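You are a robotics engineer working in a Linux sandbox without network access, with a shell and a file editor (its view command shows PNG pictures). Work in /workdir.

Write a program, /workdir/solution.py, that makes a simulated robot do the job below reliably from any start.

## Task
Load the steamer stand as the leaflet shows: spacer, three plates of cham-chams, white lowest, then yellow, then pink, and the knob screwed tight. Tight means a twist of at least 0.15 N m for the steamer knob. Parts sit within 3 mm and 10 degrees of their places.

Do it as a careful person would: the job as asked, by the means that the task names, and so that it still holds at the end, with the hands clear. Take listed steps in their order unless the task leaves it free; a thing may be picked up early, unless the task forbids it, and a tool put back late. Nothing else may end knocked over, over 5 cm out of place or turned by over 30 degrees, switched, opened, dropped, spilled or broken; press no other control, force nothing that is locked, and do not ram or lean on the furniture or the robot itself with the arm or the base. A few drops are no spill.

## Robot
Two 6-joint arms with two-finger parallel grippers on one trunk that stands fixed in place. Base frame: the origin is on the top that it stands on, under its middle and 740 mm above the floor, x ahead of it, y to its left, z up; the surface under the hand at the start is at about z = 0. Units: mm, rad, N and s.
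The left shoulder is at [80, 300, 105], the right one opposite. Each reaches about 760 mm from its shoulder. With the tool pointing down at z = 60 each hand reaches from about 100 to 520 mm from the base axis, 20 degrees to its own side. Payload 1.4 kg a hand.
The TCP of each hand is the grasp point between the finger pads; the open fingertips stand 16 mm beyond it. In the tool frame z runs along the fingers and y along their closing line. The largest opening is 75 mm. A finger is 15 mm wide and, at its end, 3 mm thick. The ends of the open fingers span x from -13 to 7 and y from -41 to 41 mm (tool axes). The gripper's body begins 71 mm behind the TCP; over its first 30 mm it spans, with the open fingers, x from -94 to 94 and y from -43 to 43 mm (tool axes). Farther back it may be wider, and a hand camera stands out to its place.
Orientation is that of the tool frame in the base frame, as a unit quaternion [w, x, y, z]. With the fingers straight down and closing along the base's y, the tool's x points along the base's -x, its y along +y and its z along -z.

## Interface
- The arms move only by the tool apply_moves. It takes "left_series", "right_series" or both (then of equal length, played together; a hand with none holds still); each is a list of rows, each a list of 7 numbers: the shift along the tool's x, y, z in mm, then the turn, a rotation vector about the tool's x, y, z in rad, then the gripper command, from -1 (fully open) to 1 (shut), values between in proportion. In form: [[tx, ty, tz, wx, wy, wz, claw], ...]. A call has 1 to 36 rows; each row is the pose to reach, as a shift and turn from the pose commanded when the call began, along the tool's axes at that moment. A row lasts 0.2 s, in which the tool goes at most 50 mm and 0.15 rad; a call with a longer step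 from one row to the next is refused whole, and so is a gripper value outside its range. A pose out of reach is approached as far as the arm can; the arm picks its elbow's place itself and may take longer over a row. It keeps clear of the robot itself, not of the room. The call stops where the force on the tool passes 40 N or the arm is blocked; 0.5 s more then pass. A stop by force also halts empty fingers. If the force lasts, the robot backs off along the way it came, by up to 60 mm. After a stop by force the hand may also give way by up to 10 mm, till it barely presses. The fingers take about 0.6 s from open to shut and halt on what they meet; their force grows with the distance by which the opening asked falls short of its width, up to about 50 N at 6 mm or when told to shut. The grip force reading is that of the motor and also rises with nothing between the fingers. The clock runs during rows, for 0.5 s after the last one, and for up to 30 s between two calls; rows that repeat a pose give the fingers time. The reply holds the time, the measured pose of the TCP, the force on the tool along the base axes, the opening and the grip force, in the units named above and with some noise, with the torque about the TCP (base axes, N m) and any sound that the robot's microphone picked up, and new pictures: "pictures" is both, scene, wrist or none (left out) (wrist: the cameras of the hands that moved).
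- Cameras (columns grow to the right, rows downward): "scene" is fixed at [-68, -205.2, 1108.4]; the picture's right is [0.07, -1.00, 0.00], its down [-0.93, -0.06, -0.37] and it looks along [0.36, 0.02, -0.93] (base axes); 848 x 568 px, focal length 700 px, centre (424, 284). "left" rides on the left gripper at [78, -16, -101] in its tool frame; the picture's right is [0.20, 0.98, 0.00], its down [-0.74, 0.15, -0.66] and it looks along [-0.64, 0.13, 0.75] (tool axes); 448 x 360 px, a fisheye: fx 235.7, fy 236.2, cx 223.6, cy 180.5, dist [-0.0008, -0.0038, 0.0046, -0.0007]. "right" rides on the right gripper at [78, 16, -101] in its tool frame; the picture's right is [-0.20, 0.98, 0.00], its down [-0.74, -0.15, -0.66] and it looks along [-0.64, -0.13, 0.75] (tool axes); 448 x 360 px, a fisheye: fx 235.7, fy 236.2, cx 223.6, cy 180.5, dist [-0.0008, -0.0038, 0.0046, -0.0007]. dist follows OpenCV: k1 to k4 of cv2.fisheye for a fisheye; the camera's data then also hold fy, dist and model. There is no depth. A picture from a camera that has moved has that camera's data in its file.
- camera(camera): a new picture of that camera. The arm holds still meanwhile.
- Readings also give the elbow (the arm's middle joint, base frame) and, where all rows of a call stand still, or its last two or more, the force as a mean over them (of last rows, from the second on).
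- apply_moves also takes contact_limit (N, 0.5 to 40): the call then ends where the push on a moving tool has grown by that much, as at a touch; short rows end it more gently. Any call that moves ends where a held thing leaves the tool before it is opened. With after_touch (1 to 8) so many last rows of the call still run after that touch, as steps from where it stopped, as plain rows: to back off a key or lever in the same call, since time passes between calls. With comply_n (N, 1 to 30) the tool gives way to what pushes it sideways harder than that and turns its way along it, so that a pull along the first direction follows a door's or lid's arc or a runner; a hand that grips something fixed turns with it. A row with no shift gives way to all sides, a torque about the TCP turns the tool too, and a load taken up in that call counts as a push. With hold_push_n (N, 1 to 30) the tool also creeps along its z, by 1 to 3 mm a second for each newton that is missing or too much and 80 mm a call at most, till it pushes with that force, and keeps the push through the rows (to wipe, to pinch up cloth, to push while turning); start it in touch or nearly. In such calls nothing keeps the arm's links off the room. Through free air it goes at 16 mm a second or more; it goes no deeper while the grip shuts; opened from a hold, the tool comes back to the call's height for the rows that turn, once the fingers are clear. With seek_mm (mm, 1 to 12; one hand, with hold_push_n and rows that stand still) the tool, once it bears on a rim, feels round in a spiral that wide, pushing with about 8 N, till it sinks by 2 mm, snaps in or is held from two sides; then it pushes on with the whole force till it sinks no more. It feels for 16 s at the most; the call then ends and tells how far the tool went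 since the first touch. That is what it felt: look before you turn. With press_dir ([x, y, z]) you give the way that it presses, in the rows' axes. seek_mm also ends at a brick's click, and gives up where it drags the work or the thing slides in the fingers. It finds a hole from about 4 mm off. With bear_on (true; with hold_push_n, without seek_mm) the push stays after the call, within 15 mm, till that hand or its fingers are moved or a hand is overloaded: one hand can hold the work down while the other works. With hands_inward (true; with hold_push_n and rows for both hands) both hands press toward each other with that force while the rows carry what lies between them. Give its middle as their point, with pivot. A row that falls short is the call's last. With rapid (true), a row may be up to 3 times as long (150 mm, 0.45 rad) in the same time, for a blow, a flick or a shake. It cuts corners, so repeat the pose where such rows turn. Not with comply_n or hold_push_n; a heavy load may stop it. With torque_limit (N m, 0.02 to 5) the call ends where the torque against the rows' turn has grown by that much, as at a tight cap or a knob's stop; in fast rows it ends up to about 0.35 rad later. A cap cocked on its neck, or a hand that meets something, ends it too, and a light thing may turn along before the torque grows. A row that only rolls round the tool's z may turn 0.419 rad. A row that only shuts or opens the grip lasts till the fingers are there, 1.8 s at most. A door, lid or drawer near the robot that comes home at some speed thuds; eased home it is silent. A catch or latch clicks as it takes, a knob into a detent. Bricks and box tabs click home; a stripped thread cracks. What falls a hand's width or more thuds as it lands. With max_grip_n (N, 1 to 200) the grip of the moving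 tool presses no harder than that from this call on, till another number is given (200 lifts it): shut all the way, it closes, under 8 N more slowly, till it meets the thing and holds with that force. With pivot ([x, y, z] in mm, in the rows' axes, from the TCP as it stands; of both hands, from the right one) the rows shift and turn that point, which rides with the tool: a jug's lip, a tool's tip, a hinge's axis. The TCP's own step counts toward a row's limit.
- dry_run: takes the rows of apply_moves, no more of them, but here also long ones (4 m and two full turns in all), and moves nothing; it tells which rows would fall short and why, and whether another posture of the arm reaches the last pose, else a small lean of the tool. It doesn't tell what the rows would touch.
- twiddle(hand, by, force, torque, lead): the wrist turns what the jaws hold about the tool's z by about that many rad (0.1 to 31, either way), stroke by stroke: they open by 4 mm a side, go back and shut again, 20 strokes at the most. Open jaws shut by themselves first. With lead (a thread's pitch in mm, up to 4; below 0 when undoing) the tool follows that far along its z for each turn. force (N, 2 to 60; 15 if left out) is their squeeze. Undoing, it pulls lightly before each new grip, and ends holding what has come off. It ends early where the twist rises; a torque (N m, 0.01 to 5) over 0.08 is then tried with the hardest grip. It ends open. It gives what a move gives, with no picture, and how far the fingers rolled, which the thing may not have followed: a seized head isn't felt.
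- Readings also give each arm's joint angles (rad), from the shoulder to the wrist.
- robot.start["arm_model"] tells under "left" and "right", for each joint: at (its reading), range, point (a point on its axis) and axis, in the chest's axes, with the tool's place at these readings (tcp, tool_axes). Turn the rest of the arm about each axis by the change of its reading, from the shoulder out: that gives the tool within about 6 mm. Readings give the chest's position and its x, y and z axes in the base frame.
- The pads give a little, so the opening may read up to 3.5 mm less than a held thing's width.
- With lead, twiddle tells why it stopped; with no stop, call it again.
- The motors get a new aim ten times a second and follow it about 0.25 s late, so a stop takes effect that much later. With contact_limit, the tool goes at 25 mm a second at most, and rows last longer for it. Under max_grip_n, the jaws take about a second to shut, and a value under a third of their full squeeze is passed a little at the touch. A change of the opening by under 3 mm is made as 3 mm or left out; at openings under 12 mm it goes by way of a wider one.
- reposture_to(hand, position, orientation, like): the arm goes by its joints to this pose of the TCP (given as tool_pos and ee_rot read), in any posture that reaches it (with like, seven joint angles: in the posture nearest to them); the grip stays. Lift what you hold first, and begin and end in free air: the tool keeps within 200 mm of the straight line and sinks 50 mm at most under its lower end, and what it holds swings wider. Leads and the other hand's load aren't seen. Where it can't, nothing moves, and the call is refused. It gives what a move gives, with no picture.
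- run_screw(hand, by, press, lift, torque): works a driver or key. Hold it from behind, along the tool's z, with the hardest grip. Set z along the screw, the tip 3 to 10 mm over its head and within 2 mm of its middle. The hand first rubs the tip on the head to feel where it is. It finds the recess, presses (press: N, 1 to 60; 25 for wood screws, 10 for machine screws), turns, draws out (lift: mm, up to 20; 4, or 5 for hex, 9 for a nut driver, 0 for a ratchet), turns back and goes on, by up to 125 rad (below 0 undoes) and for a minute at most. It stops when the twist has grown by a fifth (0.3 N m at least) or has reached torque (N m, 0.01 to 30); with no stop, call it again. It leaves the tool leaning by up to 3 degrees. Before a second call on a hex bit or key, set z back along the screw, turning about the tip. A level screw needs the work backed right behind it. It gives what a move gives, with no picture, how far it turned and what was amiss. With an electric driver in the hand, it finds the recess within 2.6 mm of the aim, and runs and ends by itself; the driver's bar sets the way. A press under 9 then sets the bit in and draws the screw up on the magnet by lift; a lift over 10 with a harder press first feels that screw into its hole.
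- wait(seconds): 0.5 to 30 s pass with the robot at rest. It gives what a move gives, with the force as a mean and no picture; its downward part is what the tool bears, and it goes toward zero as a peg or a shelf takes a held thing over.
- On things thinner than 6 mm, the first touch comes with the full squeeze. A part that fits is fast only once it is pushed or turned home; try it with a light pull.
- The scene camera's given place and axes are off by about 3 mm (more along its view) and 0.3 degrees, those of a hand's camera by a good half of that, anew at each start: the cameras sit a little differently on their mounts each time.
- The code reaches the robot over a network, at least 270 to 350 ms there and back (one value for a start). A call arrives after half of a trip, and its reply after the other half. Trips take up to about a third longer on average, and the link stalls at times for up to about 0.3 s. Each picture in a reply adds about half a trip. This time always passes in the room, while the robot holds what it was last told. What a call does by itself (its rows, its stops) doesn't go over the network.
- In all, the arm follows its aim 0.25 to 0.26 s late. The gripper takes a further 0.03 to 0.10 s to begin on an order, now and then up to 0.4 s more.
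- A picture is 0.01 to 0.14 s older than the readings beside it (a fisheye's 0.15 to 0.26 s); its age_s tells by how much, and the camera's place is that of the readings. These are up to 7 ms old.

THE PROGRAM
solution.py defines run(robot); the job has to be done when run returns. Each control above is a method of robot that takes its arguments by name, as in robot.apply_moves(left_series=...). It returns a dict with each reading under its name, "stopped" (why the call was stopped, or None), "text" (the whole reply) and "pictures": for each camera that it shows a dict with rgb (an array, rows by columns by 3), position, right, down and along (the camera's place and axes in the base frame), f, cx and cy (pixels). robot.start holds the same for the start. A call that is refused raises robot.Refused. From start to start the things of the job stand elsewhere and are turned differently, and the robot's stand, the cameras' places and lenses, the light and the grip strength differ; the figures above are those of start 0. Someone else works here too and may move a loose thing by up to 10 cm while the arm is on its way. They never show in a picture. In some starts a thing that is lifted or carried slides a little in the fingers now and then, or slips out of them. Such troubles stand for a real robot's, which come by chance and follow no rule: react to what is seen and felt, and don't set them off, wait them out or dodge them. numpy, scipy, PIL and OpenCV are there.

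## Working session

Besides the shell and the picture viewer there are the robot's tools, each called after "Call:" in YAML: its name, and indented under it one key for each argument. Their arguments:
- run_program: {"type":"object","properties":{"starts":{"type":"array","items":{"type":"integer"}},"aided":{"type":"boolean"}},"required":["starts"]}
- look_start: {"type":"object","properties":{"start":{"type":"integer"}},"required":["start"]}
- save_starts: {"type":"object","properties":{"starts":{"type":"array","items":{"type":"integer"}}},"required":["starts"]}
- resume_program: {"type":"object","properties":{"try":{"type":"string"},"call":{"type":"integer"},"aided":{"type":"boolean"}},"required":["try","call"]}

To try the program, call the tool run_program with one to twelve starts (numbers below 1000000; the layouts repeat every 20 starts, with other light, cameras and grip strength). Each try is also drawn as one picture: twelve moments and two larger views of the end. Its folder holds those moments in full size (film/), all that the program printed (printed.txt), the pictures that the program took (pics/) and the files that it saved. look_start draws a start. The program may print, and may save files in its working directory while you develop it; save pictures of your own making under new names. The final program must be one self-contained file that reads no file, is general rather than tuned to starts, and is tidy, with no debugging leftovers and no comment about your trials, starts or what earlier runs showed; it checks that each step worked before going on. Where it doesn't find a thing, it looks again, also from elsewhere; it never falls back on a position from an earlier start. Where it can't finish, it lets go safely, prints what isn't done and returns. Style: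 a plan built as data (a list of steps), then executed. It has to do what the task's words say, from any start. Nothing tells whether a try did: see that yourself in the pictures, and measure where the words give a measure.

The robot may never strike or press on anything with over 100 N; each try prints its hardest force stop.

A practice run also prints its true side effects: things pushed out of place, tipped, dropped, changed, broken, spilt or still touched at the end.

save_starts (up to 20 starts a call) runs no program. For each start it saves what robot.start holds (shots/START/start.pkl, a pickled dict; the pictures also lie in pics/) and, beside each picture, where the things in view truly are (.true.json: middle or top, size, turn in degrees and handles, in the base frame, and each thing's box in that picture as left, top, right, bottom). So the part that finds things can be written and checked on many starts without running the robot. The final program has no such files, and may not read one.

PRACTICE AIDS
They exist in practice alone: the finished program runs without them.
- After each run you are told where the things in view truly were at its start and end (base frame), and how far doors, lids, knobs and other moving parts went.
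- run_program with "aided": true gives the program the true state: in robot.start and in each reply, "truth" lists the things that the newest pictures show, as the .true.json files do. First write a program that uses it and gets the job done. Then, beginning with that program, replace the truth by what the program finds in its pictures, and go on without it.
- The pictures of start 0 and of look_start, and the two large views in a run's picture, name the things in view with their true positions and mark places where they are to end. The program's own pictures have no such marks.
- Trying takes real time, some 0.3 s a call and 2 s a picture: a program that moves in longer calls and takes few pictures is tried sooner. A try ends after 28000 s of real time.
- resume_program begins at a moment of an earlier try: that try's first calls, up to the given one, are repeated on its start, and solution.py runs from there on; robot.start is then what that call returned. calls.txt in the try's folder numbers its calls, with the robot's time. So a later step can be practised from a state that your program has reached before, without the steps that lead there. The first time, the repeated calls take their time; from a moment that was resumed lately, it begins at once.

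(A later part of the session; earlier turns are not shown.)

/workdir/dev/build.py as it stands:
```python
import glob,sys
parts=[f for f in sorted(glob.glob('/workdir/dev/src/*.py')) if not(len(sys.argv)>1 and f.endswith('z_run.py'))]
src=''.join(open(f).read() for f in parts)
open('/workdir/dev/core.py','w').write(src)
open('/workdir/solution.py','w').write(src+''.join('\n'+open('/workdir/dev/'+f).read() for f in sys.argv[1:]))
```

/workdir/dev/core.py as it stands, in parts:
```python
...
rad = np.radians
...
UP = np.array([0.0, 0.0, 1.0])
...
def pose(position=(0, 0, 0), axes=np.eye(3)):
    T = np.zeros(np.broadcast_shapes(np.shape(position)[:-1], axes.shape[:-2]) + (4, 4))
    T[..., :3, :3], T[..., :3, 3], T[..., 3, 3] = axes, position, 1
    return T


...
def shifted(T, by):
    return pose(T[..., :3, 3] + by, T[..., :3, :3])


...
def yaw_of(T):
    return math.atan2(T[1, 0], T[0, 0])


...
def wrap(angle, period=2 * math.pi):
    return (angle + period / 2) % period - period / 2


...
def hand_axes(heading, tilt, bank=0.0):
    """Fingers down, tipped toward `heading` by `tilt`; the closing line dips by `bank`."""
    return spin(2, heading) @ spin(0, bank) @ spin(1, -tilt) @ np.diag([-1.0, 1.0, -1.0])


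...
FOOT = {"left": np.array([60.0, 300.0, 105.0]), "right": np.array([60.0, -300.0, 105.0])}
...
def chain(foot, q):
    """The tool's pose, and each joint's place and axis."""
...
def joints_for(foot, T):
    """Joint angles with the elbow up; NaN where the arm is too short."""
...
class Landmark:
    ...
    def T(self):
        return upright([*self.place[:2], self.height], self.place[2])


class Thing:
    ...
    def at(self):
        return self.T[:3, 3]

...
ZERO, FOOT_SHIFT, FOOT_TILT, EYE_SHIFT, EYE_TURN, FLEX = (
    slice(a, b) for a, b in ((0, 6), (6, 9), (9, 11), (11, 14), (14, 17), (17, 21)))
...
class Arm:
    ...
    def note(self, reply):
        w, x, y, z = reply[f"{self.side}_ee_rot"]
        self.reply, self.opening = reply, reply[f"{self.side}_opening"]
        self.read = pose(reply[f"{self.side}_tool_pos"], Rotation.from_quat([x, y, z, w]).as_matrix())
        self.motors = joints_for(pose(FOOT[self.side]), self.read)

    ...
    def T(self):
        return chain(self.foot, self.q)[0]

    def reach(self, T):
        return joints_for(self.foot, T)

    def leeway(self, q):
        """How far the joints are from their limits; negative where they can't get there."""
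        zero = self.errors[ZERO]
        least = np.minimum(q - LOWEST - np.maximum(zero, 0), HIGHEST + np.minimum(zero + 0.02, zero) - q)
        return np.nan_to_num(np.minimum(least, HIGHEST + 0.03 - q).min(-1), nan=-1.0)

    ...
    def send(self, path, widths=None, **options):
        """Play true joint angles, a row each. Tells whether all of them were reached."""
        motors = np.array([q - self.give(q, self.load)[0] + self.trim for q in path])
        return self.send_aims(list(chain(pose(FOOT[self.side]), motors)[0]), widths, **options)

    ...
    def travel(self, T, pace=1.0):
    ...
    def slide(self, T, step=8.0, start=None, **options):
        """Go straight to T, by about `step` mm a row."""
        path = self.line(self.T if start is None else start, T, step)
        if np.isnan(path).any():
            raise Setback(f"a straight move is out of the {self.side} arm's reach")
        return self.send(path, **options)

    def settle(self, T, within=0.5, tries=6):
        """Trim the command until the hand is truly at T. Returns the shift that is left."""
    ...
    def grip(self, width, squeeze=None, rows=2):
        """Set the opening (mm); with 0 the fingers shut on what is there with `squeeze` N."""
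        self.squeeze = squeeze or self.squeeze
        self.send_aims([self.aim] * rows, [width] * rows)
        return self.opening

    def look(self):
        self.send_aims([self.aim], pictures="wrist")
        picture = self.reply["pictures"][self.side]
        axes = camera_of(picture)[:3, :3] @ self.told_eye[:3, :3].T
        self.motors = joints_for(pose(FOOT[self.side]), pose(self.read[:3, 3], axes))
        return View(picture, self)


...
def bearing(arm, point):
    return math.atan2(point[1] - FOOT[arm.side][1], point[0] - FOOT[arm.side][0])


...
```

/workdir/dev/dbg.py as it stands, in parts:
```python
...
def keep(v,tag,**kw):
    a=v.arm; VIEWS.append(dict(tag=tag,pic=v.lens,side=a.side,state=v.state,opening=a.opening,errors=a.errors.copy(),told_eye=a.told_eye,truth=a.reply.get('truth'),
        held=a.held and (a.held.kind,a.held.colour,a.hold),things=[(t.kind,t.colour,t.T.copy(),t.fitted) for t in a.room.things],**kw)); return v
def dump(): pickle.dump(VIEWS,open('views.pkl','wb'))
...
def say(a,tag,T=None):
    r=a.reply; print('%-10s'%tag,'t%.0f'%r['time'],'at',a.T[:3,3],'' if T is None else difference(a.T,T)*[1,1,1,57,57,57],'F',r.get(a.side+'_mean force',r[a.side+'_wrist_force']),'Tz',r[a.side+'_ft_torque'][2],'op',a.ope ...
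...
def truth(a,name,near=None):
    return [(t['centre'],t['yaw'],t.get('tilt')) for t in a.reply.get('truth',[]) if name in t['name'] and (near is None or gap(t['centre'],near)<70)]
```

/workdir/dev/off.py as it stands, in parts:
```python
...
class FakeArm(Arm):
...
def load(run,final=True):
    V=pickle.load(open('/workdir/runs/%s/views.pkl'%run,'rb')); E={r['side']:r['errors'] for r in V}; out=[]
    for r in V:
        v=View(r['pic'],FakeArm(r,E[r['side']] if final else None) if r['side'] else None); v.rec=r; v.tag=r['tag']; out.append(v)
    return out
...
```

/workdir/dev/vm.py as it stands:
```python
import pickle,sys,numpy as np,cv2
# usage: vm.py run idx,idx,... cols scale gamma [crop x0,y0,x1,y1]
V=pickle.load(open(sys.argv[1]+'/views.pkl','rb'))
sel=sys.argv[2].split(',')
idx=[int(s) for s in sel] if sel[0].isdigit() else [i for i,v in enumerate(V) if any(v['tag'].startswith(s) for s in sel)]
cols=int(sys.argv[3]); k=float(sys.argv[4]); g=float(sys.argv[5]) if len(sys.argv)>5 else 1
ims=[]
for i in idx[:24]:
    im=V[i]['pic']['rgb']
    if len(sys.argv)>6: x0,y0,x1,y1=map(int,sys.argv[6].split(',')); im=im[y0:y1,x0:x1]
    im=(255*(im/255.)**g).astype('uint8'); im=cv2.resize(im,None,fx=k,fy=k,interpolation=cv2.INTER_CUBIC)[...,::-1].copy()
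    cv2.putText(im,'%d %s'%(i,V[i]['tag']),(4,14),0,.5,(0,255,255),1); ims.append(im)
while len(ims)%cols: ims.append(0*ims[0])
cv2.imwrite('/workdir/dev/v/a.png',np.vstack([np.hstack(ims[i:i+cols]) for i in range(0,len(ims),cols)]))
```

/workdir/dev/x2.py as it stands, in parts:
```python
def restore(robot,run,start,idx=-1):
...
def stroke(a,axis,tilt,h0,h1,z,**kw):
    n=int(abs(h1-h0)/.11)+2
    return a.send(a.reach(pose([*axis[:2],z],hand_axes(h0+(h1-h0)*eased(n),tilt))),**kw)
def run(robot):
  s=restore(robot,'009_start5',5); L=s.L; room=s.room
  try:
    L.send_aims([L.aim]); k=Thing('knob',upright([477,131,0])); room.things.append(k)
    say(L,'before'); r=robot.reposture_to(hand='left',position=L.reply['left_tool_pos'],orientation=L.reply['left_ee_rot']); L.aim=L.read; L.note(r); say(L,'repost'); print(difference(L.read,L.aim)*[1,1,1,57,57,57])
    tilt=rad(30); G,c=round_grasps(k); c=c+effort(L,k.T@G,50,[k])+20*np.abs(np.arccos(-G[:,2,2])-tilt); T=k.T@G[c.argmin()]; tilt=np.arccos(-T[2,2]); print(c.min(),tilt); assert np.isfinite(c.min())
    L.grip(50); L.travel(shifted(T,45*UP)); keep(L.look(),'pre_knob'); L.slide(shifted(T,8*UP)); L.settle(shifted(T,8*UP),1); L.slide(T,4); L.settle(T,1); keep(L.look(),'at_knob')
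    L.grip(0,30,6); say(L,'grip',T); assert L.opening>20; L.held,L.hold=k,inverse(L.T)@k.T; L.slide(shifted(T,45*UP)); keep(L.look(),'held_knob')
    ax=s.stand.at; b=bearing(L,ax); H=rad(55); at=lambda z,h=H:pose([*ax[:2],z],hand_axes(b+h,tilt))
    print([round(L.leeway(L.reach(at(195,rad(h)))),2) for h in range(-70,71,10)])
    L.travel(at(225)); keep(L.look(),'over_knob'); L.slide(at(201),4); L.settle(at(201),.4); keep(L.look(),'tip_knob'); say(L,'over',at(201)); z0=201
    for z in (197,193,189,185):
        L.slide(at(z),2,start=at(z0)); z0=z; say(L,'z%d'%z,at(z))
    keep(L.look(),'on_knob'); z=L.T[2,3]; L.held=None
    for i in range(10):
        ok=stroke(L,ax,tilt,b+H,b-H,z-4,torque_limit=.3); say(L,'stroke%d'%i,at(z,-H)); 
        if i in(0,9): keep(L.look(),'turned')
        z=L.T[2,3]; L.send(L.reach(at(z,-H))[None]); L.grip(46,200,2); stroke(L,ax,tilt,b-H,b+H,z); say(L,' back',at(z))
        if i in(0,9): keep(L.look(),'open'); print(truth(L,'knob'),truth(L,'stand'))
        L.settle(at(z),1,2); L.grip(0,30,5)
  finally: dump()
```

Call:
resume_program:
  try: "runs/009_start5"
  call: 147
  aided: true

```text
start 5: the program crashed; ended at 330 s after 12 calls; force stops 0; side effects: st knob is still touched; picture: runs/011_start5/film.png
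truly, at the start (base frame, mm): steamer stand middle [359.0, 69.0, 84.0], turned -86.0 degrees; spacer sleeve middle [338.0, 192.0, 12.0], turned -127.0 degrees; steamer plate middle [229.0, 271.0, 20.0], turned -91.0 degrees; white cham-cham middle [406.0, -46.0, 10.0], turned 8.0 degrees; white cham-cham middle [171.0, 13.0, 10.0], turned 32.0 degrees; white cham-cham middle [300.0, -134.0, 22.0], turned -139.0 degrees; white cham-cham middle [510.0, -155.0, 10.0], turned 104.0 degrees; steamer plate middle [471.0, 510.0, 20.0], turned 52.0 degrees; yellow cham-cham middle [406.0, -145.0, 22.0], turned -19.0 degrees; yellow cham-cham middle [495.0, -241.0, 10.0], turned 93.0 degrees; yellow cham-cham middle [496.0, 38.0, 10.0], turned -105.0 degrees; yellow cham-cham middle [502.0, -89.0, 12.0], turned -12.0 degrees; steamer plate middle [453.0, 276.0, 20.0], turned -89.0 degrees; pink cham-cham middle [310.0, -44.0, 10.0], turned 39.0 degrees; pink cham-cham middle [220.0, -236.0, 10.0], turned 62.0 degrees; pink cham-cham middle [195.0, -105.0, 10.0], turned -90.0 degrees
truly, at the end (base frame, mm): steamer stand middle [359.0, 69.0, 84.0], turned -86.0 degrees; steamer plate middle [359.0, 69.0, 55.0], turned -86.0 degrees; white cham-cham middle [406.0, -46.0, 10.0], turned 8.0 degrees; white cham-cham middle [171.0, 13.0, 10.0], turned 32.0 degrees; white cham-cham middle [300.0, -134.0, 22.0], turned -139.0 degrees; white cham-cham middle [510.0, -155.0, 10.0], turned 104.0 degrees; steamer plate middle [359.0, 69.0, 135.0], turned -86.0 degrees; yellow cham-cham middle [406.0, -145.0, 22.0], turned -19.0 degrees; yellow cham-cham middle [495.0, -241.0, 10.0], turned 93.0 degrees; yellow cham-cham middle [496.0, 38.0, 10.0], turned -105.0 degrees; yellow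 cham-cham middle [502.0, -89.0, 12.0], turned -12.0 degrees; steamer plate middle [358.0, 69.0, 95.0], turned -86.0 degrees; pink cham-cham middle [310.0, -44.0, 10.0], turned 39.0 degrees; pink cham-cham middle [220.0, -236.0, 10.0], turned 62.0 degrees; pink cham-cham middle [195.0, -105.0, 10.0], turned -90.0 degrees; pink cham-cham middle [283.0, -325.0, 10.0], turned 128.0 degrees
before     t310 at [317.62  58.55 197.65]  F [-0.41, 0.67, -0.61] Tz -0.01 op 75.0 0.1
repost     t311 at [317.62  58.55 197.65]  F [0.7, 1.5, -1.1] Tz -0.01 op 75.0 0.1
[0. 0. 0. 0. 0. 0.]
6.382621005234414 0.26179938779914935
grip       t327 at [475.71 132.06  26.62] [-1.29  1.06 -2.38  0.19  0.37  0.09] F [-1.23, 0.41, -0.02] Tz 0.02 op 31.0 27.1
[np.float64(-0.1), np.float64(-0.05), np.float64(-0.0), np.float64(0.03), np.float64(0.06), np.float64(0.08), np.float64(0.1), np.float64(0.1), np.float64(0.09), np.float64(0.08), np.float64(0.05), np.float64(0.02), np.float64(-0.02), np.float64(-0.07), np.float64(-0.12)]
Traceback (most recent call last):
  File "solution.py", line 1040, in run
    L.travel(at(225)); keep(L.look(),'over_knob'); L.slide(at(201),4); L.settle(at(201),.4); keep(L.look(),'tip_knob'); say(L,'over',at(201)); z0=201
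    ~~~~~~~~^^^^^^^^^
  File "solution.py", line 489, in travel
    raise Setback(f"a pose is out of the {self.side} arm's reach")
<run_path>.Setback: a pose is out of the left arm's reach
```

```bash
cd /workdir/dev; cat t16.py | head -30; python3 t16.py | tail -22; ls -la v | head -20
```

```text
import json,glob,numpy as np,cv2
from PIL import Image
S=.42; ims=[]
for s in range(20):
    T={}
    for f in glob.glob(f'../shots/{s}/pics/*.true.json'):
        d=json.load(open(f)); d=d if isinstance(d,list) else d.get('things',d)
        for t in d: T[(t['name'],tuple(t['centre']))]=t
    im=np.full((330,470,3),(40,80,40),'uint8'); P=lambda x,y:(int(235-(y-100)*S*.8),int(290-x*S))
    P=lambda x,y:(int(250-(y-50)*S*.85),int(290-x*S*.85)); k=S*.85
    for y in (300,-300):
        cv2.circle(im,P(60,y),int(45*k),(0,0,0),-1)
        for r in (440,560): cv2.circle(im,P(60,y),int(r*k),(70,110,70),1)
    for (n,c),t in T.items():
        p=P(*c[:2])
        if 'stand' in n: cv2.circle(im,p,int(60*k),(255,60,60),2)
        elif 'plate' in n: cv2.circle(im,p,int(80*k),(200,200,220),1)
        elif 'spacer' in n: cv2.circle(im,p,4,(0,255,255),-1)
        elif 'knob' in n: cv2.circle(im,p,6,(0,0,0),-1)
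        elif 'cham' in n:
            cv2.ellipse(im,p,(int(23*k),int(12*k)),-t['yaw']-90,0,360,{'w':(255,255,255),'y':(255,220,0),'p':(255,130,190)}[n[0]],-1)
            if c[2]>16: cv2.circle(im,p,2,(0,0,0),-1)
    cv2.putText(im,str(s),(5,20),0,.7,(255,255,0),2); ims.append(cv2.copyMakeBorder(im[50:],1,1,1,1,0)); cv2.putText(ims[-1],str(s),(5,20),0,.7,(255,255,0),2)
Image.fromarray(np.vstack([np.hstack(ims[i:i+4]) for i in range(0,20,4)])).save('v/a.png')
total 14360
drwxr-xr-x 2 agent agent    4096 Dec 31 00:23 .
drwxr-xr-x 5 agent agent    4096 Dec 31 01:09 ..
-rw-r--r-- 1 agent agent   89509 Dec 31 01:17 a.png
-rw-r--r-- 1 agent agent 2911246 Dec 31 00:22 m0.png
-rw-r--r-- 1 agent agent 3116933 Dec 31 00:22 m1.png
-rw-r--r-- 1 agent agent 2785295 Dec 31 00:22 m2.png
-rw-r--r-- 1 agent agent 3020708 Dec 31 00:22 m3.png
-rw-r--r-- 1 agent agent 2762617 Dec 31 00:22 m4.png
```

View /workdir/dev/v/a.png

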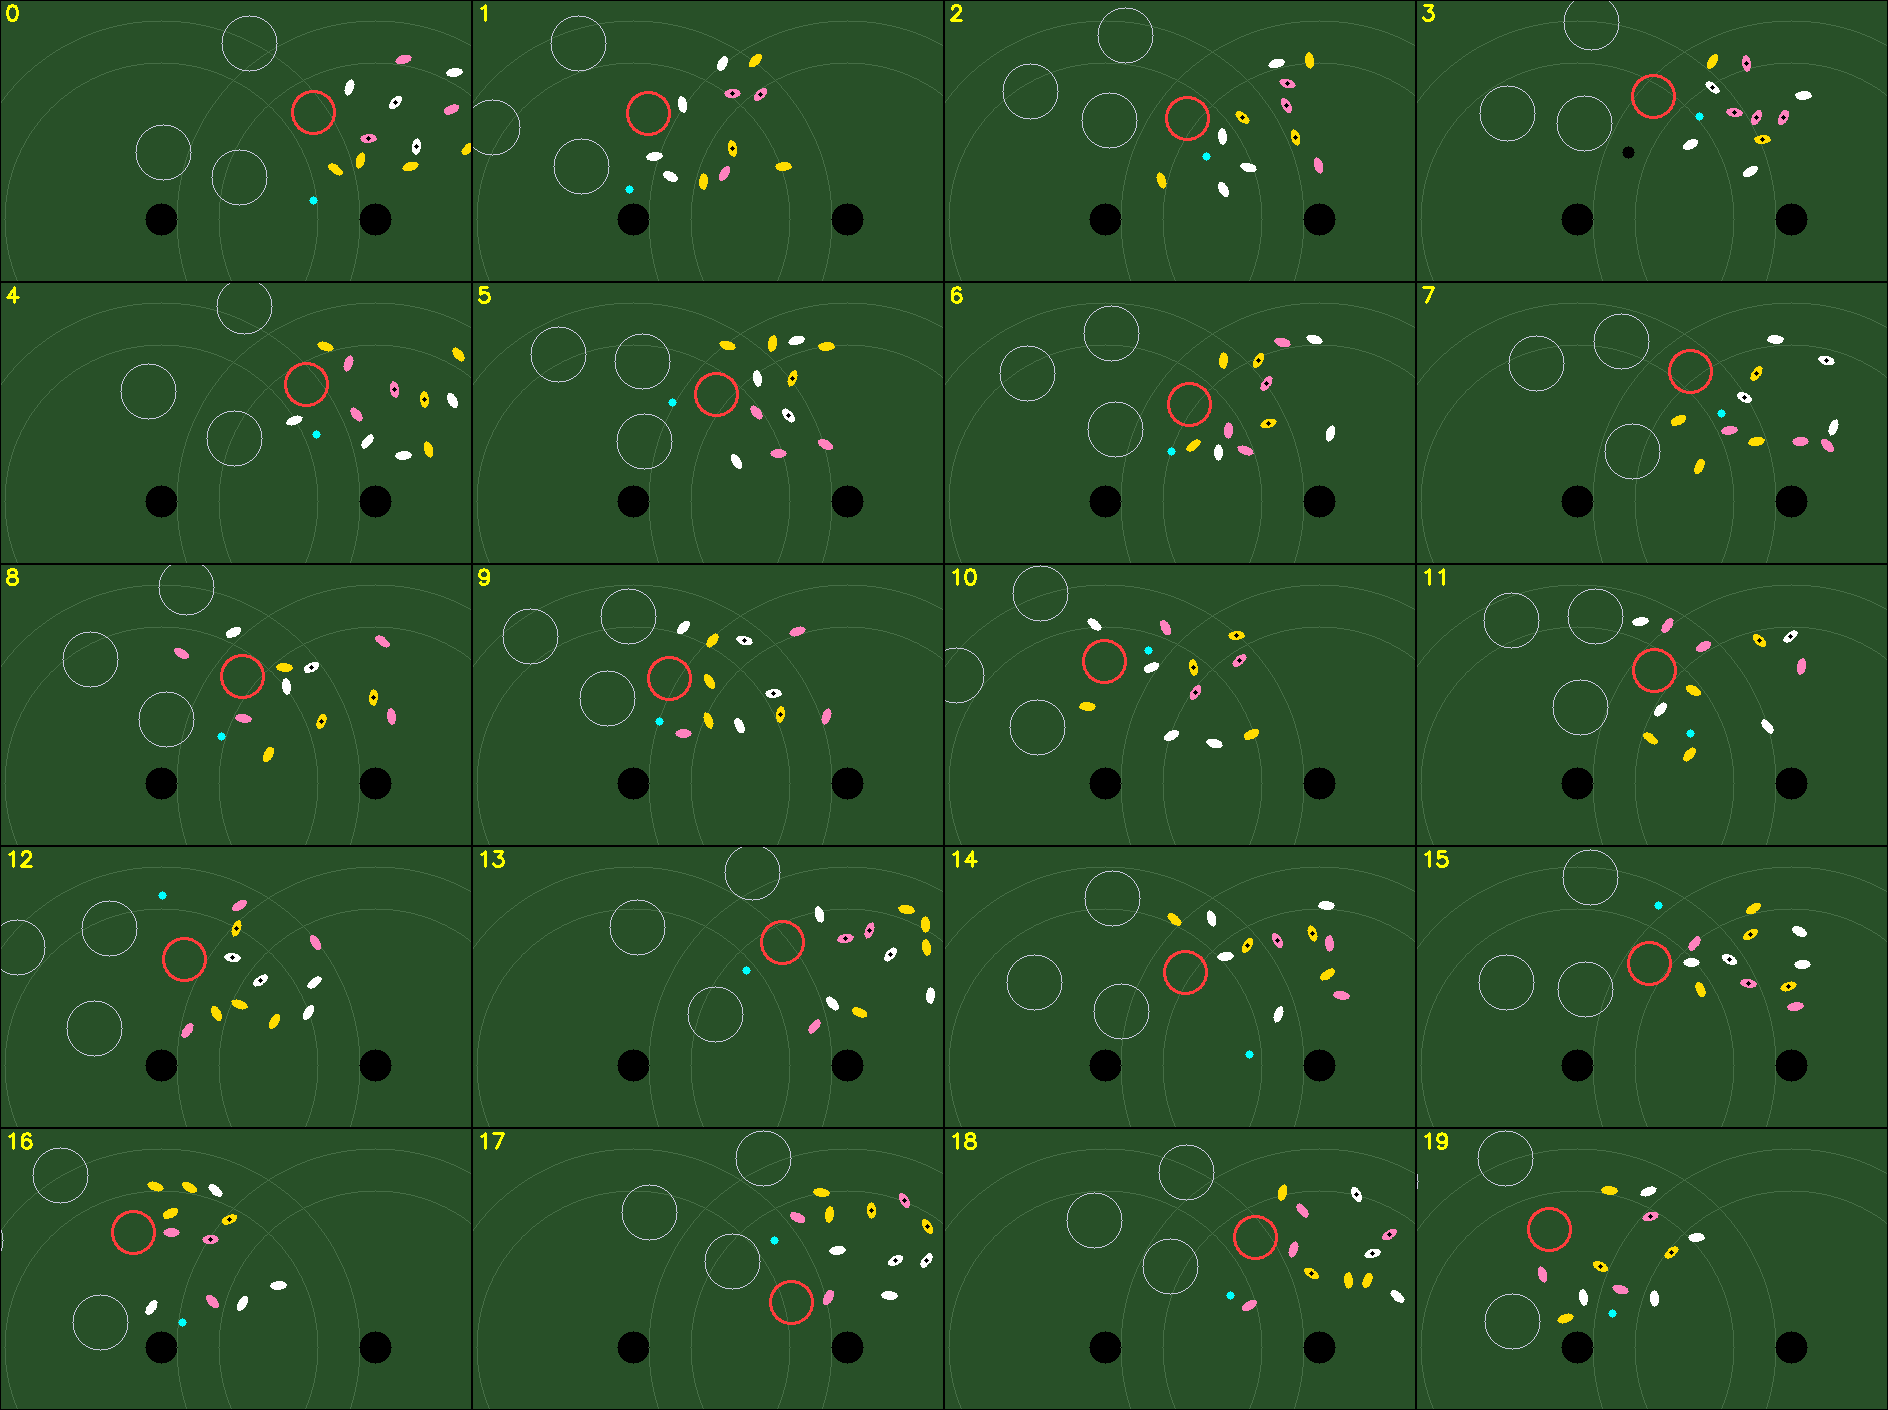

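```bash
cd /workdir/dev; python3 - <<'E'
s=open('x2.py').read()
s=s.replace("H=rad(55);","H=rad(25);").replace("L.travel(at(225))","L.travel(at(216,0)); L.slide(at(208),4)").replace("h=H:pose([*ax[:2],z],hand_axes(b+h,tilt))","h=None:pose([*ax[:2],z],hand_axes(b+(H if h is None else h),tilt))")
s=s.replace("L.grip(46,200,2); stroke(L,ax,tilt,b-H,b+H,z); say","""L.grip(46,200,2)
        if i==0: T0=at(z,-H); tilt=rad(30); H=rad(55); L.slide(at(z,-H),8,start=T0)
        stroke(L,ax,tilt,b-H,b+H,z); say""")
open('x2.py','w').write(s)
E
python3 build.py dbg.py x0.py x2.py
```

```text
(no output)
```

Call:
resume_program:
  try: "runs/009_start5"
  call: 147
  aided: true

```text
start 5: the program crashed; ended at 331 s after 13 calls; force stops 0; side effects: st knob is still touched; picture: runs/012_start5/film.png
truly, at the start (base frame, mm): steamer stand middle [359.0, 69.0, 84.0], turned -86.0 degrees; spacer sleeve middle [338.0, 192.0, 12.0], turned -127.0 degrees; steamer plate middle [229.0, 271.0, 20.0], turned -91.0 degrees; white cham-cham middle [406.0, -46.0, 10.0], turned 8.0 degrees; white cham-cham middle [171.0, 13.0, 10.0], turned 32.0 degrees; white cham-cham middle [300.0, -134.0, 22.0], turned -139.0 degrees; white cham-cham middle [510.0, -155.0, 10.0], turned 104.0 degrees; steamer plate middle [471.0, 510.0, 20.0], turned 52.0 degrees; yellow cham-cham middle [406.0, -145.0, 22.0], turned -19.0 degrees; yellow cham-cham middle [495.0, -241.0, 10.0], turned 93.0 degrees; yellow cham-cham middle [496.0, 38.0, 10.0], turned -105.0 degrees; yellow cham-cham middle [502.0, -89.0, 12.0], turned -12.0 degrees; steamer plate middle [453.0, 276.0, 20.0], turned -89.0 degrees; pink cham-cham middle [310.0, -44.0, 10.0], turned 39.0 degrees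; pink cham-cham middle [220.0, -236.0, 10.0], turned 62.0 degrees; pink cham-cham middle [195.0, -105.0, 10.0], turned -90.0 degrees
truly, at the end (base frame, mm): steamer stand middle [359.0, 69.0, 84.0], turned -86.0 degrees; steamer plate middle [359.0, 69.0, 55.0], turned -86.0 degrees; white cham-cham middle [406.0, -46.0, 10.0], turned 8.0 degrees; white cham-cham middle [171.0, 13.0, 10.0], turned 32.0 degrees; white cham-cham middle [300.0, -134.0, 22.0], turned -139.0 degrees; white cham-cham middle [510.0, -155.0, 10.0], turned 104.0 degrees; steamer plate middle [359.0, 69.0, 135.0], turned -86.0 degrees; yellow cham-cham middle [406.0, -145.0, 22.0], turned -19.0 degrees; yellow cham-cham middle [495.0, -241.0, 10.0], turned 93.0 degrees; yellow cham-cham middle [496.0, 38.0, 10.0], turned -105.0 degrees; yellow cham-cham middle [502.0, -89.0, 12.0], turned -12.0 degrees; steamer plate middle [358.0, 69.0, 95.0], turned -86.0 degrees; pink cham-cham middle [310.0, -44.0, 10.0], turned 39.0 degrees; pink cham-cham middle [220.0, -236.0, 10.0], turned 62.0 degrees; pink cham-cham middle [195.0, -105.0, 10.0], turned -90.0 degrees; pink cham-cham middle [283.0, -325.0, 10.0], turned 128.0 degrees
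before     t310 at [317.62  58.55 197.65]  F [-0.41, 0.67, -0.61] Tz -0.01 op 75.0 0.1
repost     t311 at [317.62  58.55 197.65]  F [0.7, 1.5, -1.1] Tz -0.01 op 75.0 0.1
[0. 0. 0. 0. 0. 0.]
6.382621005234414 0.26179938779914935
grip       t328 at [476.31 131.06  27.71] [-0.69  0.06 -1.29  0.15  0.03  0.3 ] F [-1.47, 0.59, -0.13] Tz 0.02 op 31.0 27.4
[np.float64(-0.1), np.float64(-0.05), np.float64(-0.0), np.float64(0.03), np.float64(0.06), np.float64(0.08), np.float64(0.1), np.float64(0.1), np.float64(0.09), np.float64(0.08), np.float64(0.05), np.float64(0.02), np.float64(-0.02), np.float64(-0.07), np.float64(-0.12)]
Traceback (most recent call last):
  File "solution.py", line 1040, in run
    L.travel(at(216,0)); L.slide(at(208),4); keep(L.look(),'over_knob'); L.slide(at(201),4); L.settle(at(201),.4); keep(L.look(),'tip_knob'); say(L,'over',at(201)); z0=201
    ~~~~~~~~^^^^^^^^^^^
  File "solution.py", line 489, in travel
    raise Setback(f"a pose is out of the {self.side} arm's reach")
<run_path>.Setback: a pose is out of the left arm's reach
```

```bash
cd /workdir/dev; cat > t25.py <<'E'
exec(open('/workdir/dev/off.py').read())
V=pickle.load(open('/workdir/runs/009_start5/views.pkl','rb')); a=FakeArm(V[-1]); print(np.degrees(a.errors[ZERO]),a.errors[FOOT_SHIFT])
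ax=[359.3,67.5]; b=bearing(a,ax)
for tilt in (15,20,25,30):
  print(tilt,[(z,float(a.leeway(a.reach(pose([*ax,z],hand_axes(b,rad(tilt))))).round(2))) for z in (180,195,205,216,230,250)])
print(a.reach(pose([*ax,216],hand_axes(b,rad(15)))))
E
python3 t25.py; grep -n "at=lambda" x2.py
```

```text
[ 0.07 -0.36 -0.18  4.72 -0.88  0.41] [18.58  1.51 -8.06]
15 [(180, 0.17), (195, 0.1), (205, 0.05), (216, -0.01), (230, -0.1), (250, -0.29)]
20 [(180, 0.3), (195, 0.23), (205, 0.19), (216, 0.13), (230, 0.06), (250, -0.07)]
25 [(180, 0.42), (195, 0.36), (205, 0.31), (216, 0.26), (230, 0.2), (250, 0.09)]
30 [(180, 0.55), (195, 0.48), (205, 0.44), (216, 0.39), (230, 0.33), (250, 0.24)]
[-0.69  0.42 -0.66  1.56  0.   -0.03]
21:    ax=s.stand.at; b=bearing(L,ax); H=rad(25); at=lambda z,h=None:pose([*ax[:2],z],hand_axes(b+(H if h is None else h),tilt))
```

```bash
cd /workdir/dev; sed -i 's/L.travel(at(216,0)); L.slide(at(208),4);/L.travel(shifted(at(208,0),-45*flat(b))); L.slide(at(208,0),6);/; s/H=rad(25);/H=rad(20);/' x2.py; python3 build.py dbg.py x0.py x2.py
```

```text
(no output)
```

Call:
resume_program:
  try: "runs/009_start5"
  call: 147
  aided: true

```text
start 5: the program ran to its end; ended at 523 s after 81 calls; force stops 0; side effects: st knob is still touched; picture: runs/013_start5/film.png
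truly, at the start (base frame, mm): steamer stand middle [359.0, 69.0, 84.0], turned -86.0 degrees; spacer sleeve middle [338.0, 192.0, 12.0], turned -127.0 degrees; steamer plate middle [229.0, 271.0, 20.0], turned -91.0 degrees; white cham-cham middle [406.0, -46.0, 10.0], turned 8.0 degrees; white cham-cham middle [171.0, 13.0, 10.0], turned 32.0 degrees; white cham-cham middle [300.0, -134.0, 22.0], turned -139.0 degrees; white cham-cham middle [510.0, -155.0, 10.0], turned 104.0 degrees; steamer plate middle [471.0, 510.0, 20.0], turned 52.0 degrees; yellow cham-cham middle [406.0, -145.0, 22.0], turned -19.0 degrees; yellow cham-cham middle [495.0, -241.0, 10.0], turned 93.0 degrees; yellow cham-cham middle [496.0, 38.0, 10.0], turned -105.0 degrees; yellow cham-cham middle [502.0, -89.0, 12.0], turned -12.0 degrees; steamer plate middle [453.0, 276.0, 20.0], turned -89.0 degrees; pink cham-cham middle [310.0, -44.0, 10.0], turned 39.0 degrees; pink cham-cham middle [220.0, -236.0, 10.0], turned 62.0 degrees; pink cham-cham middle [195.0, -105.0, 10.0], turned -90.0 degrees
truly, at the end (base frame, mm): steamer plate middle [359.0, 68.0, 55.0], turned -86.0 degrees; white cham-cham middle [406.0, -46.0, 10.0], turned 8.0 degrees; white cham-cham middle [171.0, 13.0, 10.0], turned 32.0 degrees; white cham-cham middle [300.0, -134.0, 22.0], turned -139.0 degrees; white cham-cham middle [510.0, -155.0, 10.0], turned 104.0 degrees; steamer plate middle [359.0, 69.0, 135.0], turned -86.0 degrees; yellow cham-cham middle [406.0, -145.0, 22.0], turned -19.0 degrees; yellow cham-cham middle [495.0, -241.0, 10.0], turned 93.0 degrees; yellow cham-cham middle [502.0, -89.0, 12.0], turned -12.0 degrees; steamer plate middle [359.0, 68.0, 95.0], turned -87.0 degrees; pink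 cham-cham middle [310.0, -44.0, 10.0], turned 39.0 degrees; pink cham-cham middle [220.0, -236.0, 10.0], turned 62.0 degrees; pink cham-cham middle [195.0, -105.0, 10.0], turned -90.0 degrees; pink cham-cham middle [283.0, -325.0, 10.0], turned 128.0 degrees; steamer knob middle [359.0, 68.0, 175.0], turned -108.0 degrees; pot lid middle [208.0, -465.0, 10.0], turned 90.0 degrees
04 op 30.8 26.3
stroke0    t356 at [359.76  68.1  188.79] [ 0.12  0.52 -0.29 -0.28 -0.6   0.82] F [-1.2, 0.2, -1.1] Tz 0.07 op 30.8 26.5
 back      t368 at [360.02  68.33 190.88] [ 0.38  0.74  1.96 -0.25 -0.31 -0.04] F [-1.3, 3.1, -1.7] Tz -0.03 op 45.8 0.0
[([359.0, 69.0, 177.0], 159.0, 0)] []
stroke1    t378 at [358.99  67.4  188.77] [-0.65 -0.18 -0.16  0.45 -0.35  0.04] F [-2.2, 0.9, 0.6] Tz 0.03 op 30.7 27.0
 back      t386 at [359.23  68.05 188.78] [-0.41  0.47  0.01  0.03  0.21 -0.04] F [-1.0, 1.3, -1.4] Tz -0.07 op 45.7 0.0
stroke2    t394 at [358.99  67.57 188.07] [-0.65 -0.02 -0.69  0.15 -0.41  0.4 ] F [-2.8, 0.6, 0.5] Tz 0.07 op 31.0 27.0
 back      t402 at [360.63  68.71 188.48] [ 0.99  1.13  0.41  0.23 -0.01  0.23] F [-3.7, 4.2, -4.7] Tz 0.0 op 46.0 0.1
stroke3    t412 at [357.71  67.09 188.4 ] [-1.93 -0.5   0.32 -0.16 -0.31  0.8 ] F [-0.9, 1.2, 0.7] Tz 0.01 op 30.4 25.8
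 back      t420 at [359.06  67.87 188.76] [-0.58  0.29  0.36  0.06  0.1  -0.05] F [-0.8, 1.1, -0.9] Tz -0.02 op 46.3 0.0
stroke4    t428 at [358.1   67.68 188.38] [-1.54  0.1  -0.02 -0.01 -0.43  0.99] F [-1.5, 0.4, 1.2] Tz 0.04 op 30.7 26.5
 back      t436 at [359.18  67.18 188.47] [-0.46 -0.4   0.1  -0.11 -0.04 -0.22] F [0.1, 0.1, -0.1] Tz -0.05 op 45.7 0.2
stroke5    t444 at [358.42  67.13 187.87] [-1.22 -0.45 -0.51  0.33 -0.35  0.71] F [-5.2, 3.4, -0.2] Tz 0.09 op 31.0 26.9
 back      t452 at [359.24  67.36 188.02] [-0.4  -0.22  0.15 -0.16  0.18 -0.21] F [1.6, -1.5, 1.3] Tz -0.05 op 46.0 0.0
stroke6    t460 at [358.31  67.7  187.24] [-1.33  0.12 -0.63  0.24 -0.42  0.73] F [-2.2, 1.9, 0.2] Tz 0.06 op 30.2 32.2
 back      t468 at [358.91  67.   187.31] [-0.73 -0.58  0.07 -0.02 -0.03 -0.09] F [-1.5, 2.5, -2.0] Tz -0.02 op 46.2 0.1
stroke7    t476 at [358.2   68.26 186.96] [-1.44  0.68 -0.28  0.14 -0.32  0.79] F [0.2, 0.2, 0.0] Tz 0.02 op 30.8 26.9
 back      t484 at [358.68  66.7  188.26] [-0.96 -0.88  1.3  -0.04  0.22 -0.19] F [-1.1, 2.0, -1.6] Tz -0.05 op 45.8 0.0
stroke8    t493 at [358.93  67.77 184.29] [-0.71  0.19 -2.67  0.31 -0.38  0.55] F [-4.6, 3.3, -0.1] Tz 0.09 op 31.0 26.6
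 back      t502 at [359.79  67.83 183.03] [ 0.15  0.24 -1.26 -0.11  0.07  0.14] F [-1.3, 1.8, -1.5] Tz -0.05 op 45.8 0.1
stroke9    t510 at [358.84  67.96 183.  ] [-0.8   0.38 -1.29  0.15 -0.4   1.14] F [1.6, -1.5, 2.3] Tz 0.1 op 30.1 25.4
 back      t519 at [359.66  67.46 182.02] [ 0.02 -0.12 -0.93  0.02 -0.17  0.28] F [-1.5, 2.9, -2.4] Tz -0.07 op 46.1 0.1
[([359.0, 68.0, 175.0], -108.0, 0)] []
```

```bash
cd /workdir; head -12 runs/013_start5/printed.txt | cut -c1-200 | tail -7; python3 dev/vm.py runs/013_start5 0,1,2,3,4,5,6,7,9 3 1.2 .7
```

```text
[np.float64(-0.1), np.float64(-0.05), np.float64(-0.0), np.float64(0.03), np.float64(0.06), np.float64(0.08), np.float64(0.1), np.float64(0.1), np.float64(0.09), np.float64(0.08), np.float64(0.05), np
over       t346 at [359.33  67.29 201.53] [-0.31 -0.29  0.53 -0.26  0.05 -0.1 ] F [-1.04, 1.51, -1.47] Tz -0.02 op 31.0 26.6
z197       t347 at [359.89  67.66 197.96] [ 0.25  0.08  0.96  0.15  0.22 -0.03] F [-3.7, 3.1, -3.9] Tz 0.02 op 31.0 27.2
z193       t349 at [360.23  67.83 194.79] [ 0.59  0.25  1.79  0.11 -0.   -0.07] F [4.6, -4.2, 4.8] Tz -0.04 op 31.0 26.9
z189       t350 at [359.75  68.19 189.48] [ 0.11  0.6   0.48  0.25  0.2  -0.07] F [5.0, -4.1, 5.4] Tz 0.03 op 31.0 26.4
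z185       t352 at [359.98  68.44 189.08] [ 0.34  0.86  4.08 -0.05 -0.34  0.01] F [1.8, -1.9, 3.5] Tz -0.04 op 30.8 26.3
stroke0    t356 at [359.76  68.1  188.79] [ 0.12  0.52 -0.29 -0.28 -0.6   0.82] F [-1.2, 0.2, -1.1] Tz 0.07 op 30.8 26.5
```

View /workdir/dev/v/a.png

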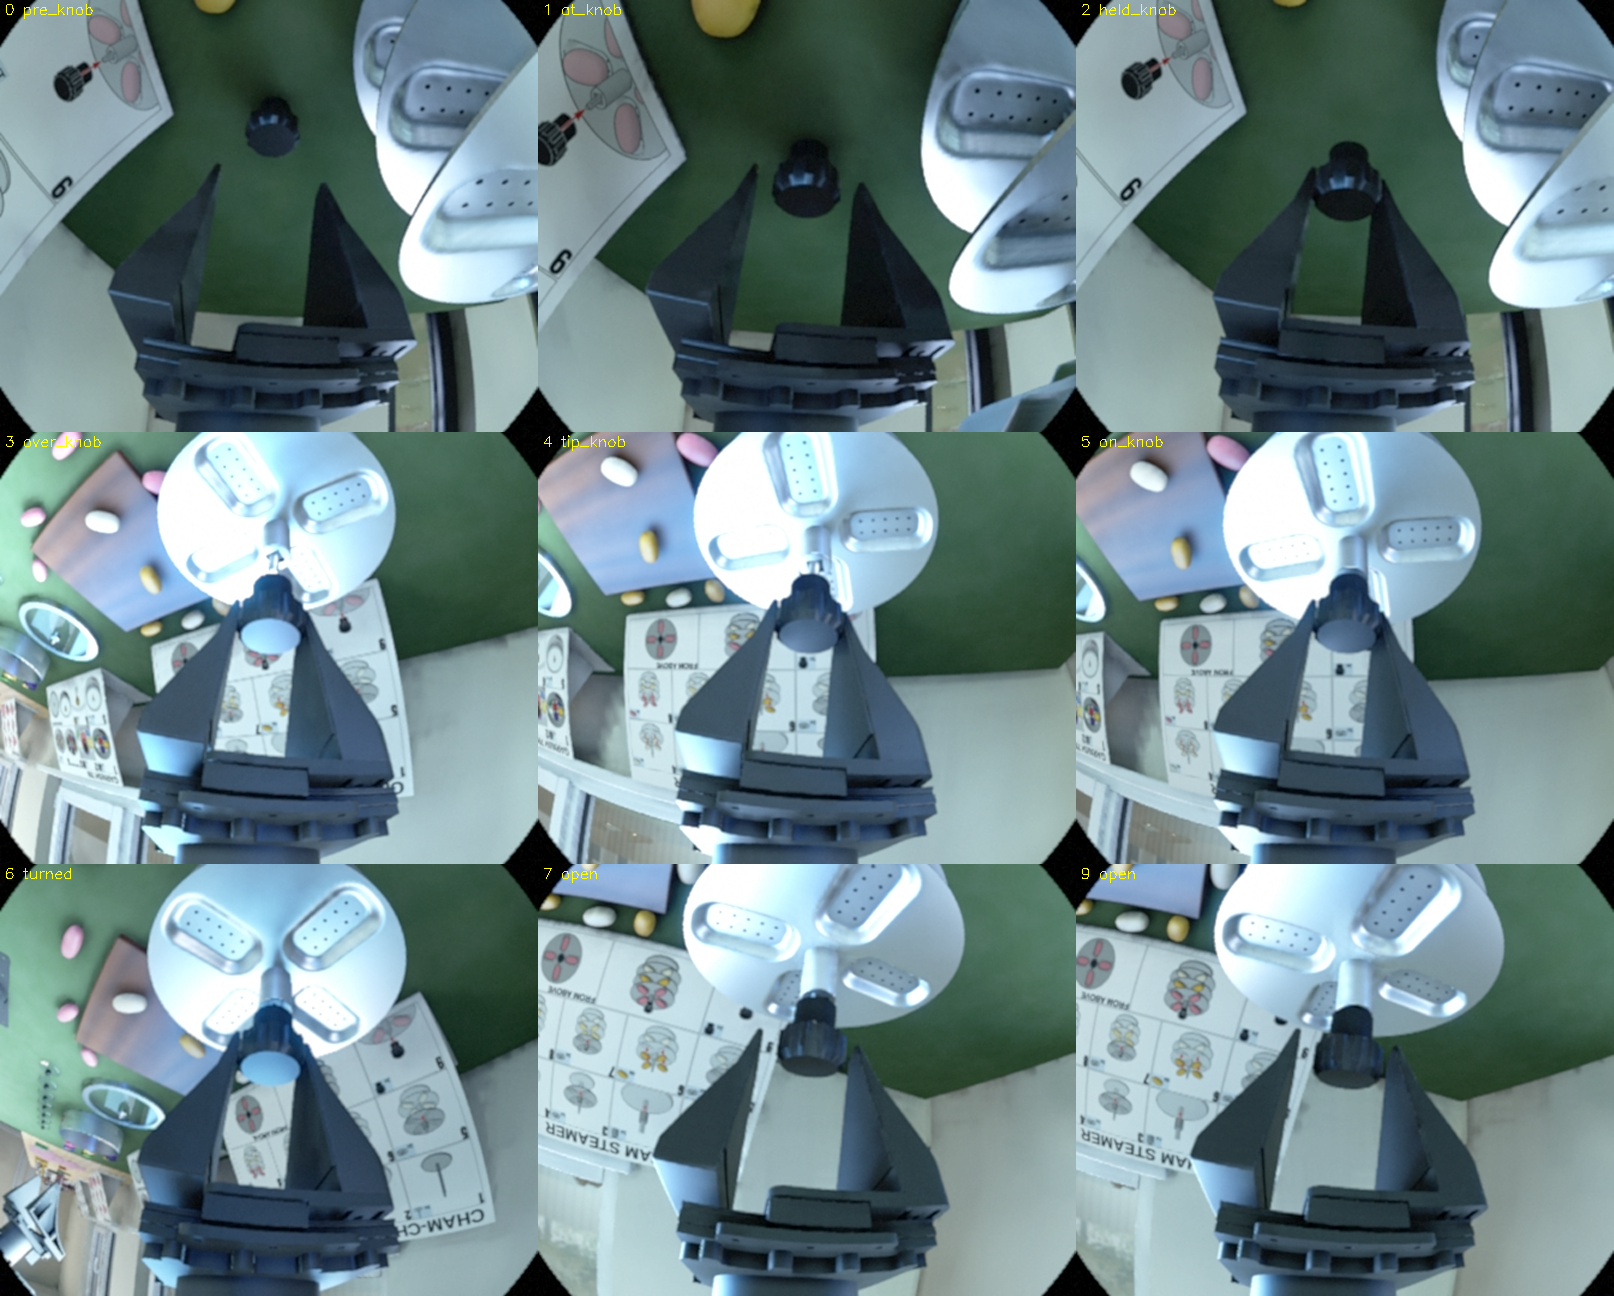

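```bash
cd /workdir/dev; python3 - <<'E'
s=open('x2.py').read()
s=s[:s.index('def run(robot)')]+'''def run(robot):
  s=restore(robot,'009_start5',5); L=s.L; room=s.room
  try:
    r=robot.reposture_to(hand='left',position=L.reply['left_tool_pos'],orientation=L.reply['left_ee_rot']); L.note(r)
    ax=s.stand.at; b=bearing(L,ax); H=rad(55); tilt=rad(30); at=lambda z,h:pose([*ax[:2],z],hand_axes(b+h,tilt)); z=186; stops=0; L.width=0; L.squeeze=30
    for i in range(20):
        L.grip(46,200,2); h=wrap(yaw_of(L.T)+math.pi-b); stroke(L,ax,tilt,b+h,b+H,z); L.grip(0,30,3)
        if i%4==3 or stops: keep(L.look(),'grip'); print(truth(L,'knob'),truth(L,'plate')[:1])
        ok=stroke(L,ax,tilt,b+H,b-H,z-3,torque_limit=.25); say(L,'stroke%d'%i,at(z,-H)); z-=.15
        if not ok:
            stops+=1; print(L.reply['stopped'],L.reply['left_ft_torque'])
            if stops==3: break
    L.grip(46,200,2); keep(L.look(),'end'); L.slide(shifted(L.T,40*UP)); keep(L.look(),'end');  print(truth(L,'knob'),truth(L,'plate')[:1])
  finally: dump()
'''
open('x3.py','w').write(s)
E
python3 build.py dbg.py x0.py x3.py; tail -1 ../runs/013_start5/calls.txt
```

```text
228 522.5 s apply_moves
```

Call:
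resume_program:
  try: "runs/013_start5"
  call: 228
  aided: true

```text
start 5: the program ran to its end; ended at 856 s after 90 calls; force stops 0; side effects: none; picture: runs/014_start5/film.png
truly, at the start (base frame, mm): steamer stand middle [359.0, 69.0, 84.0], turned -86.0 degrees; spacer sleeve middle [338.0, 192.0, 12.0], turned -127.0 degrees; steamer plate middle [229.0, 271.0, 20.0], turned -91.0 degrees; white cham-cham middle [406.0, -46.0, 10.0], turned 8.0 degrees; white cham-cham middle [171.0, 13.0, 10.0], turned 32.0 degrees; white cham-cham middle [300.0, -134.0, 22.0], turned -139.0 degrees; white cham-cham middle [510.0, -155.0, 10.0], turned 104.0 degrees; steamer plate middle [471.0, 510.0, 20.0], turned 52.0 degrees; yellow cham-cham middle [406.0, -145.0, 22.0], turned -19.0 degrees; yellow cham-cham middle [495.0, -241.0, 10.0], turned 93.0 degrees; yellow cham-cham middle [496.0, 38.0, 10.0], turned -105.0 degrees; yellow cham-cham middle [502.0, -89.0, 12.0], turned -12.0 degrees; steamer plate middle [453.0, 276.0, 20.0], turned -89.0 degrees; pink cham-cham middle [310.0, -44.0, 10.0], turned 39.0 degrees; pink cham-cham middle [220.0, -236.0, 10.0], turned 62.0 degrees; pink cham-cham middle [195.0, -105.0, 10.0], turned -90.0 degrees
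truly, at the end (base frame, mm): steamer plate middle [360.0, 69.0, 55.0], turned -1.0 degrees; white cham-cham middle [406.0, -46.0, 10.0], turned 8.0 degrees; white cham-cham middle [171.0, 13.0, 10.0], turned 32.0 degrees; white cham-cham middle [300.0, -134.0, 22.0], turned -139.0 degrees; white cham-cham middle [510.0, -155.0, 10.0], turned 104.0 degrees; steamer plate middle [360.0, 69.0, 135.0], turned -1.0 degrees; yellow cham-cham middle [406.0, -145.0, 22.0], turned -19.0 degrees; yellow cham-cham middle [495.0, -241.0, 10.0], turned 93.0 degrees; yellow cham-cham middle [496.0, 38.0, 10.0], turned -105.0 degrees; yellow cham-cham middle [502.0, -89.0, 12.0], turned -12.0 degrees; steamer plate middle [360.0, 69.0, 95.0], turned -1.0 degrees; pink cham-cham middle [310.0, -44.0, 10.0], turned 39.0 degrees; pink cham-cham middle [220.0, -236.0, 10.0], turned 62.0 degrees; pink cham-cham middle [195.0, -105.0, 10.0], turned -90.0 degrees; pink cham-cham middle [283.0, -325.0, 10.0], turned 128.0 degrees; steamer knob middle [360.0, 69.0, 171.0], turned -113.0 degrees
.1, 2.0, -0.6] Tz 0.03 op 30.2 32.2
[([359.0, 68.0, 174.0], -75.0, 0)] [([359.0, 68.0, 55.0], -86.0, 2)]
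stroke3    t579 at [357.86  65.65 185.2 ] [-1.78 -1.93 -0.35 -0.59 -0.07  0.76] F [0.2, 0.8, 0.3] Tz 0.05 op 31.0 26.9
stroke4    t594 at [358.45  66.36 184.96] [-1.19 -1.22 -0.44 -0.36 -0.27  0.96] F [2.6, -1.8, 4.5] Tz 0.05 op 30.5 26.1
stroke5    t608 at [358.36  66.36 184.61] [-1.28 -1.22 -0.64 -0.27 -0.25  0.71] F [-1.9, 1.5, 0.9] Tz 0.07 op 30.6 27.2
stroke6    t623 at [359.1   67.44 185.29] [-0.54 -0.15  0.19 -0.55 -0.02  0.58] F [-3.8, 1.7, -0.1] Tz 0.03 op 31.0 26.8
[([359.0, 68.0, 172.0], -150.0, 0)] [([359.0, 68.0, 55.0], -87.0, 2)]
stroke7    t639 at [358.65  66.2  184.41] [-0.99 -1.38 -0.54 -0.6  -0.02  0.91] F [-1.3, 0.5, -0.6] Tz 0.05 op 30.2 32.1
stroke8    t654 at [358.84  66.59 184.87] [-0.8  -0.99  0.07 -0.6  -0.18  0.95] F [-1.1, 0.0, 0.9] Tz 0.05 op 30.8 26.8
stroke9    t668 at [358.93  66.69 185.05] [-0.71 -0.89  0.4  -0.45 -0.06  0.75] F [-1.4, 0.4, -0.3] Tz 0.02 op 31.0 26.5
stroke10   t688 at [360.74  66.01 184.43] [ 1.1  -1.57 -0.07 -0.36 -0.38  1.16] F [-0.8, 0.5, -0.3] Tz 0.15 op 30.1 32.3
[([361.0, 67.0, 171.0], 135.0, 0)] [([361.0, 67.0, 55.0], -146.0, 2)]
stroke11   t706 at [358.69  63.63 185.35] [-0.95 -3.95  1.   -1.09  0.18  1.05] F [-1.4, 0.4, 0.0] Tz 0.17 op 31.0 26.5
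stroke12   t724 at [356.19  64.86 184.66] [-3.45 -2.72  0.46 -0.89  0.54  1.2 ] F [-1.4, -0.6, -0.3] Tz 0.22 op 30.1 32.2
stroke13   t741 at [361.89  67.63 183.67] [ 2.26  0.05 -0.38 -0.07 -0.32  0.72] F [-5.8, 2.2, 0.6] Tz 0.29 op 30.6 26.6
stroke14   t759 at [361.08  63.88 183.87] [ 1.44 -3.7  -0.03 -1.04 -0.28  0.83] F [-3.9, 1.8, -0.9] Tz 0.23 op 31.0 26.4
[([361.0, 61.0, 171.0], 64.0, 0)] [([361.0, 61.0, 55.0], 158.0, 2)]
stroke15   t777 at [357.08  65.42 184.05] [-2.56 -2.16  0.3  -0.15  0.44  1.2 ] F [-3.2, 0.9, 0.4] Tz 0.19 op 30.4 31.7
stroke16   t796 at [359.08  64.66 184.34] [-0.56 -2.92  0.74 -0.64  0.01  1.4 ] F [-1.0, -1.0, 1.1] Tz 0.22 op 31.0 27.2
stroke17   t814 at [358.57  60.58 183.74] [-1.07 -7.    0.29 -1.59  0.07  0.59] F [-1.1, -0.9, 0.6] Tz 0.09 op 30.2 31.0
stroke18   t831 at [356.8   64.38 183.98] [-2.84 -3.2   0.68 -0.73  0.54  1.19] F [-2.6, -0.6, 0.8] Tz 0.24 op 30.7 26.8
[([356.0, 69.0, 171.0], -8.0, 0)] [([356.0, 69.0, 55.0], 100.0, 2)]
stroke19   t850 at [359.79  64.03 182.84] [ 0.15 -3.55 -0.31 -0.49  0.31  0.58] F [-3.2, 0.4, -0.1] Tz 0.23 op 30.2 30.5
[([360.0, 69.0, 171.0], -113.0, 0)] [([360.0, 69.0, 55.0], -1.0, 2)]
```

```bash
cd /workdir/dev; python3 - <<'E'
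s=open('x2.py').read()
s=s[:s.index('def run(robot)')]+'''def run(robot):
  s=restore(robot,'009_start5',5); L=s.L; room=s.room
  def taus():
    r=robot.wait(seconds=1); L.note(r); T,p,ax=chain(L.foot,L.q); F=np.array(r.get('left_mean force',r['left_wrist_force'])); M=np.array(r['left_ft_torque'])
    tau=-(np.cross(ax,(T[:3,3]-p)/1000)@F+ax@M); dq=joints_for(pose(FOOT['left']),L.aim)-L.motors
    print('F',F,'M',M,'tau',tau,'dq',np.degrees(dq),'K',(tau/dq).round(0))
  try:
    r=robot.reposture_to(hand='left',position=L.reply['left_tool_pos'],orientation=L.reply['left_ee_rot']); L.note(r); L.width=46
    ax=np.array([360.5,67.5,0]); b=bearing(L,ax); H=rad(50); tilt=rad(30); at=lambda z,h:pose([*ax[:2],z],hand_axes(b+h,tilt)); z=184
    L.slide(at(225,H)); L.slide(at(z,H),5); L.settle(at(z,H),1); L.grip(0,50,4); say(L,'grip',at(z,H)); taus()
    for d in (4,8,14,20):
        L.send(L.reach(at(z-d,H))[None]); say(L,'d%d'%d,at(z,H)); taus()
    keep(L.look(),'pressed'); print(truth(L,'knob'),truth(L,'plate')[:1])
    for h in (40,30,20,0,-20,-40):
        L.send(L.reach(np.array([at(z-d,rad(h+k)) for k in (7,3,0)]))); say(L,'h%d'%h,at(z,rad(h))); taus()
    keep(L.look(),'pressed'); print(truth(L,'knob'),truth(L,'plate')[:1])
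    L.send(L.reach(at(z,rad(-40)))[None]); L.grip(46,200,2); keep(L.look(),'end'); print(truth(L,'knob'),truth(L,'plate')[:1])
  finally: dump()
'''
open('x4.py','w').write(s)
E
python3 build.py dbg.py x0.py x4.py; tail -1 ../runs/014_start5/calls.txt
```

```text
318 855.8 s apply_moves
```

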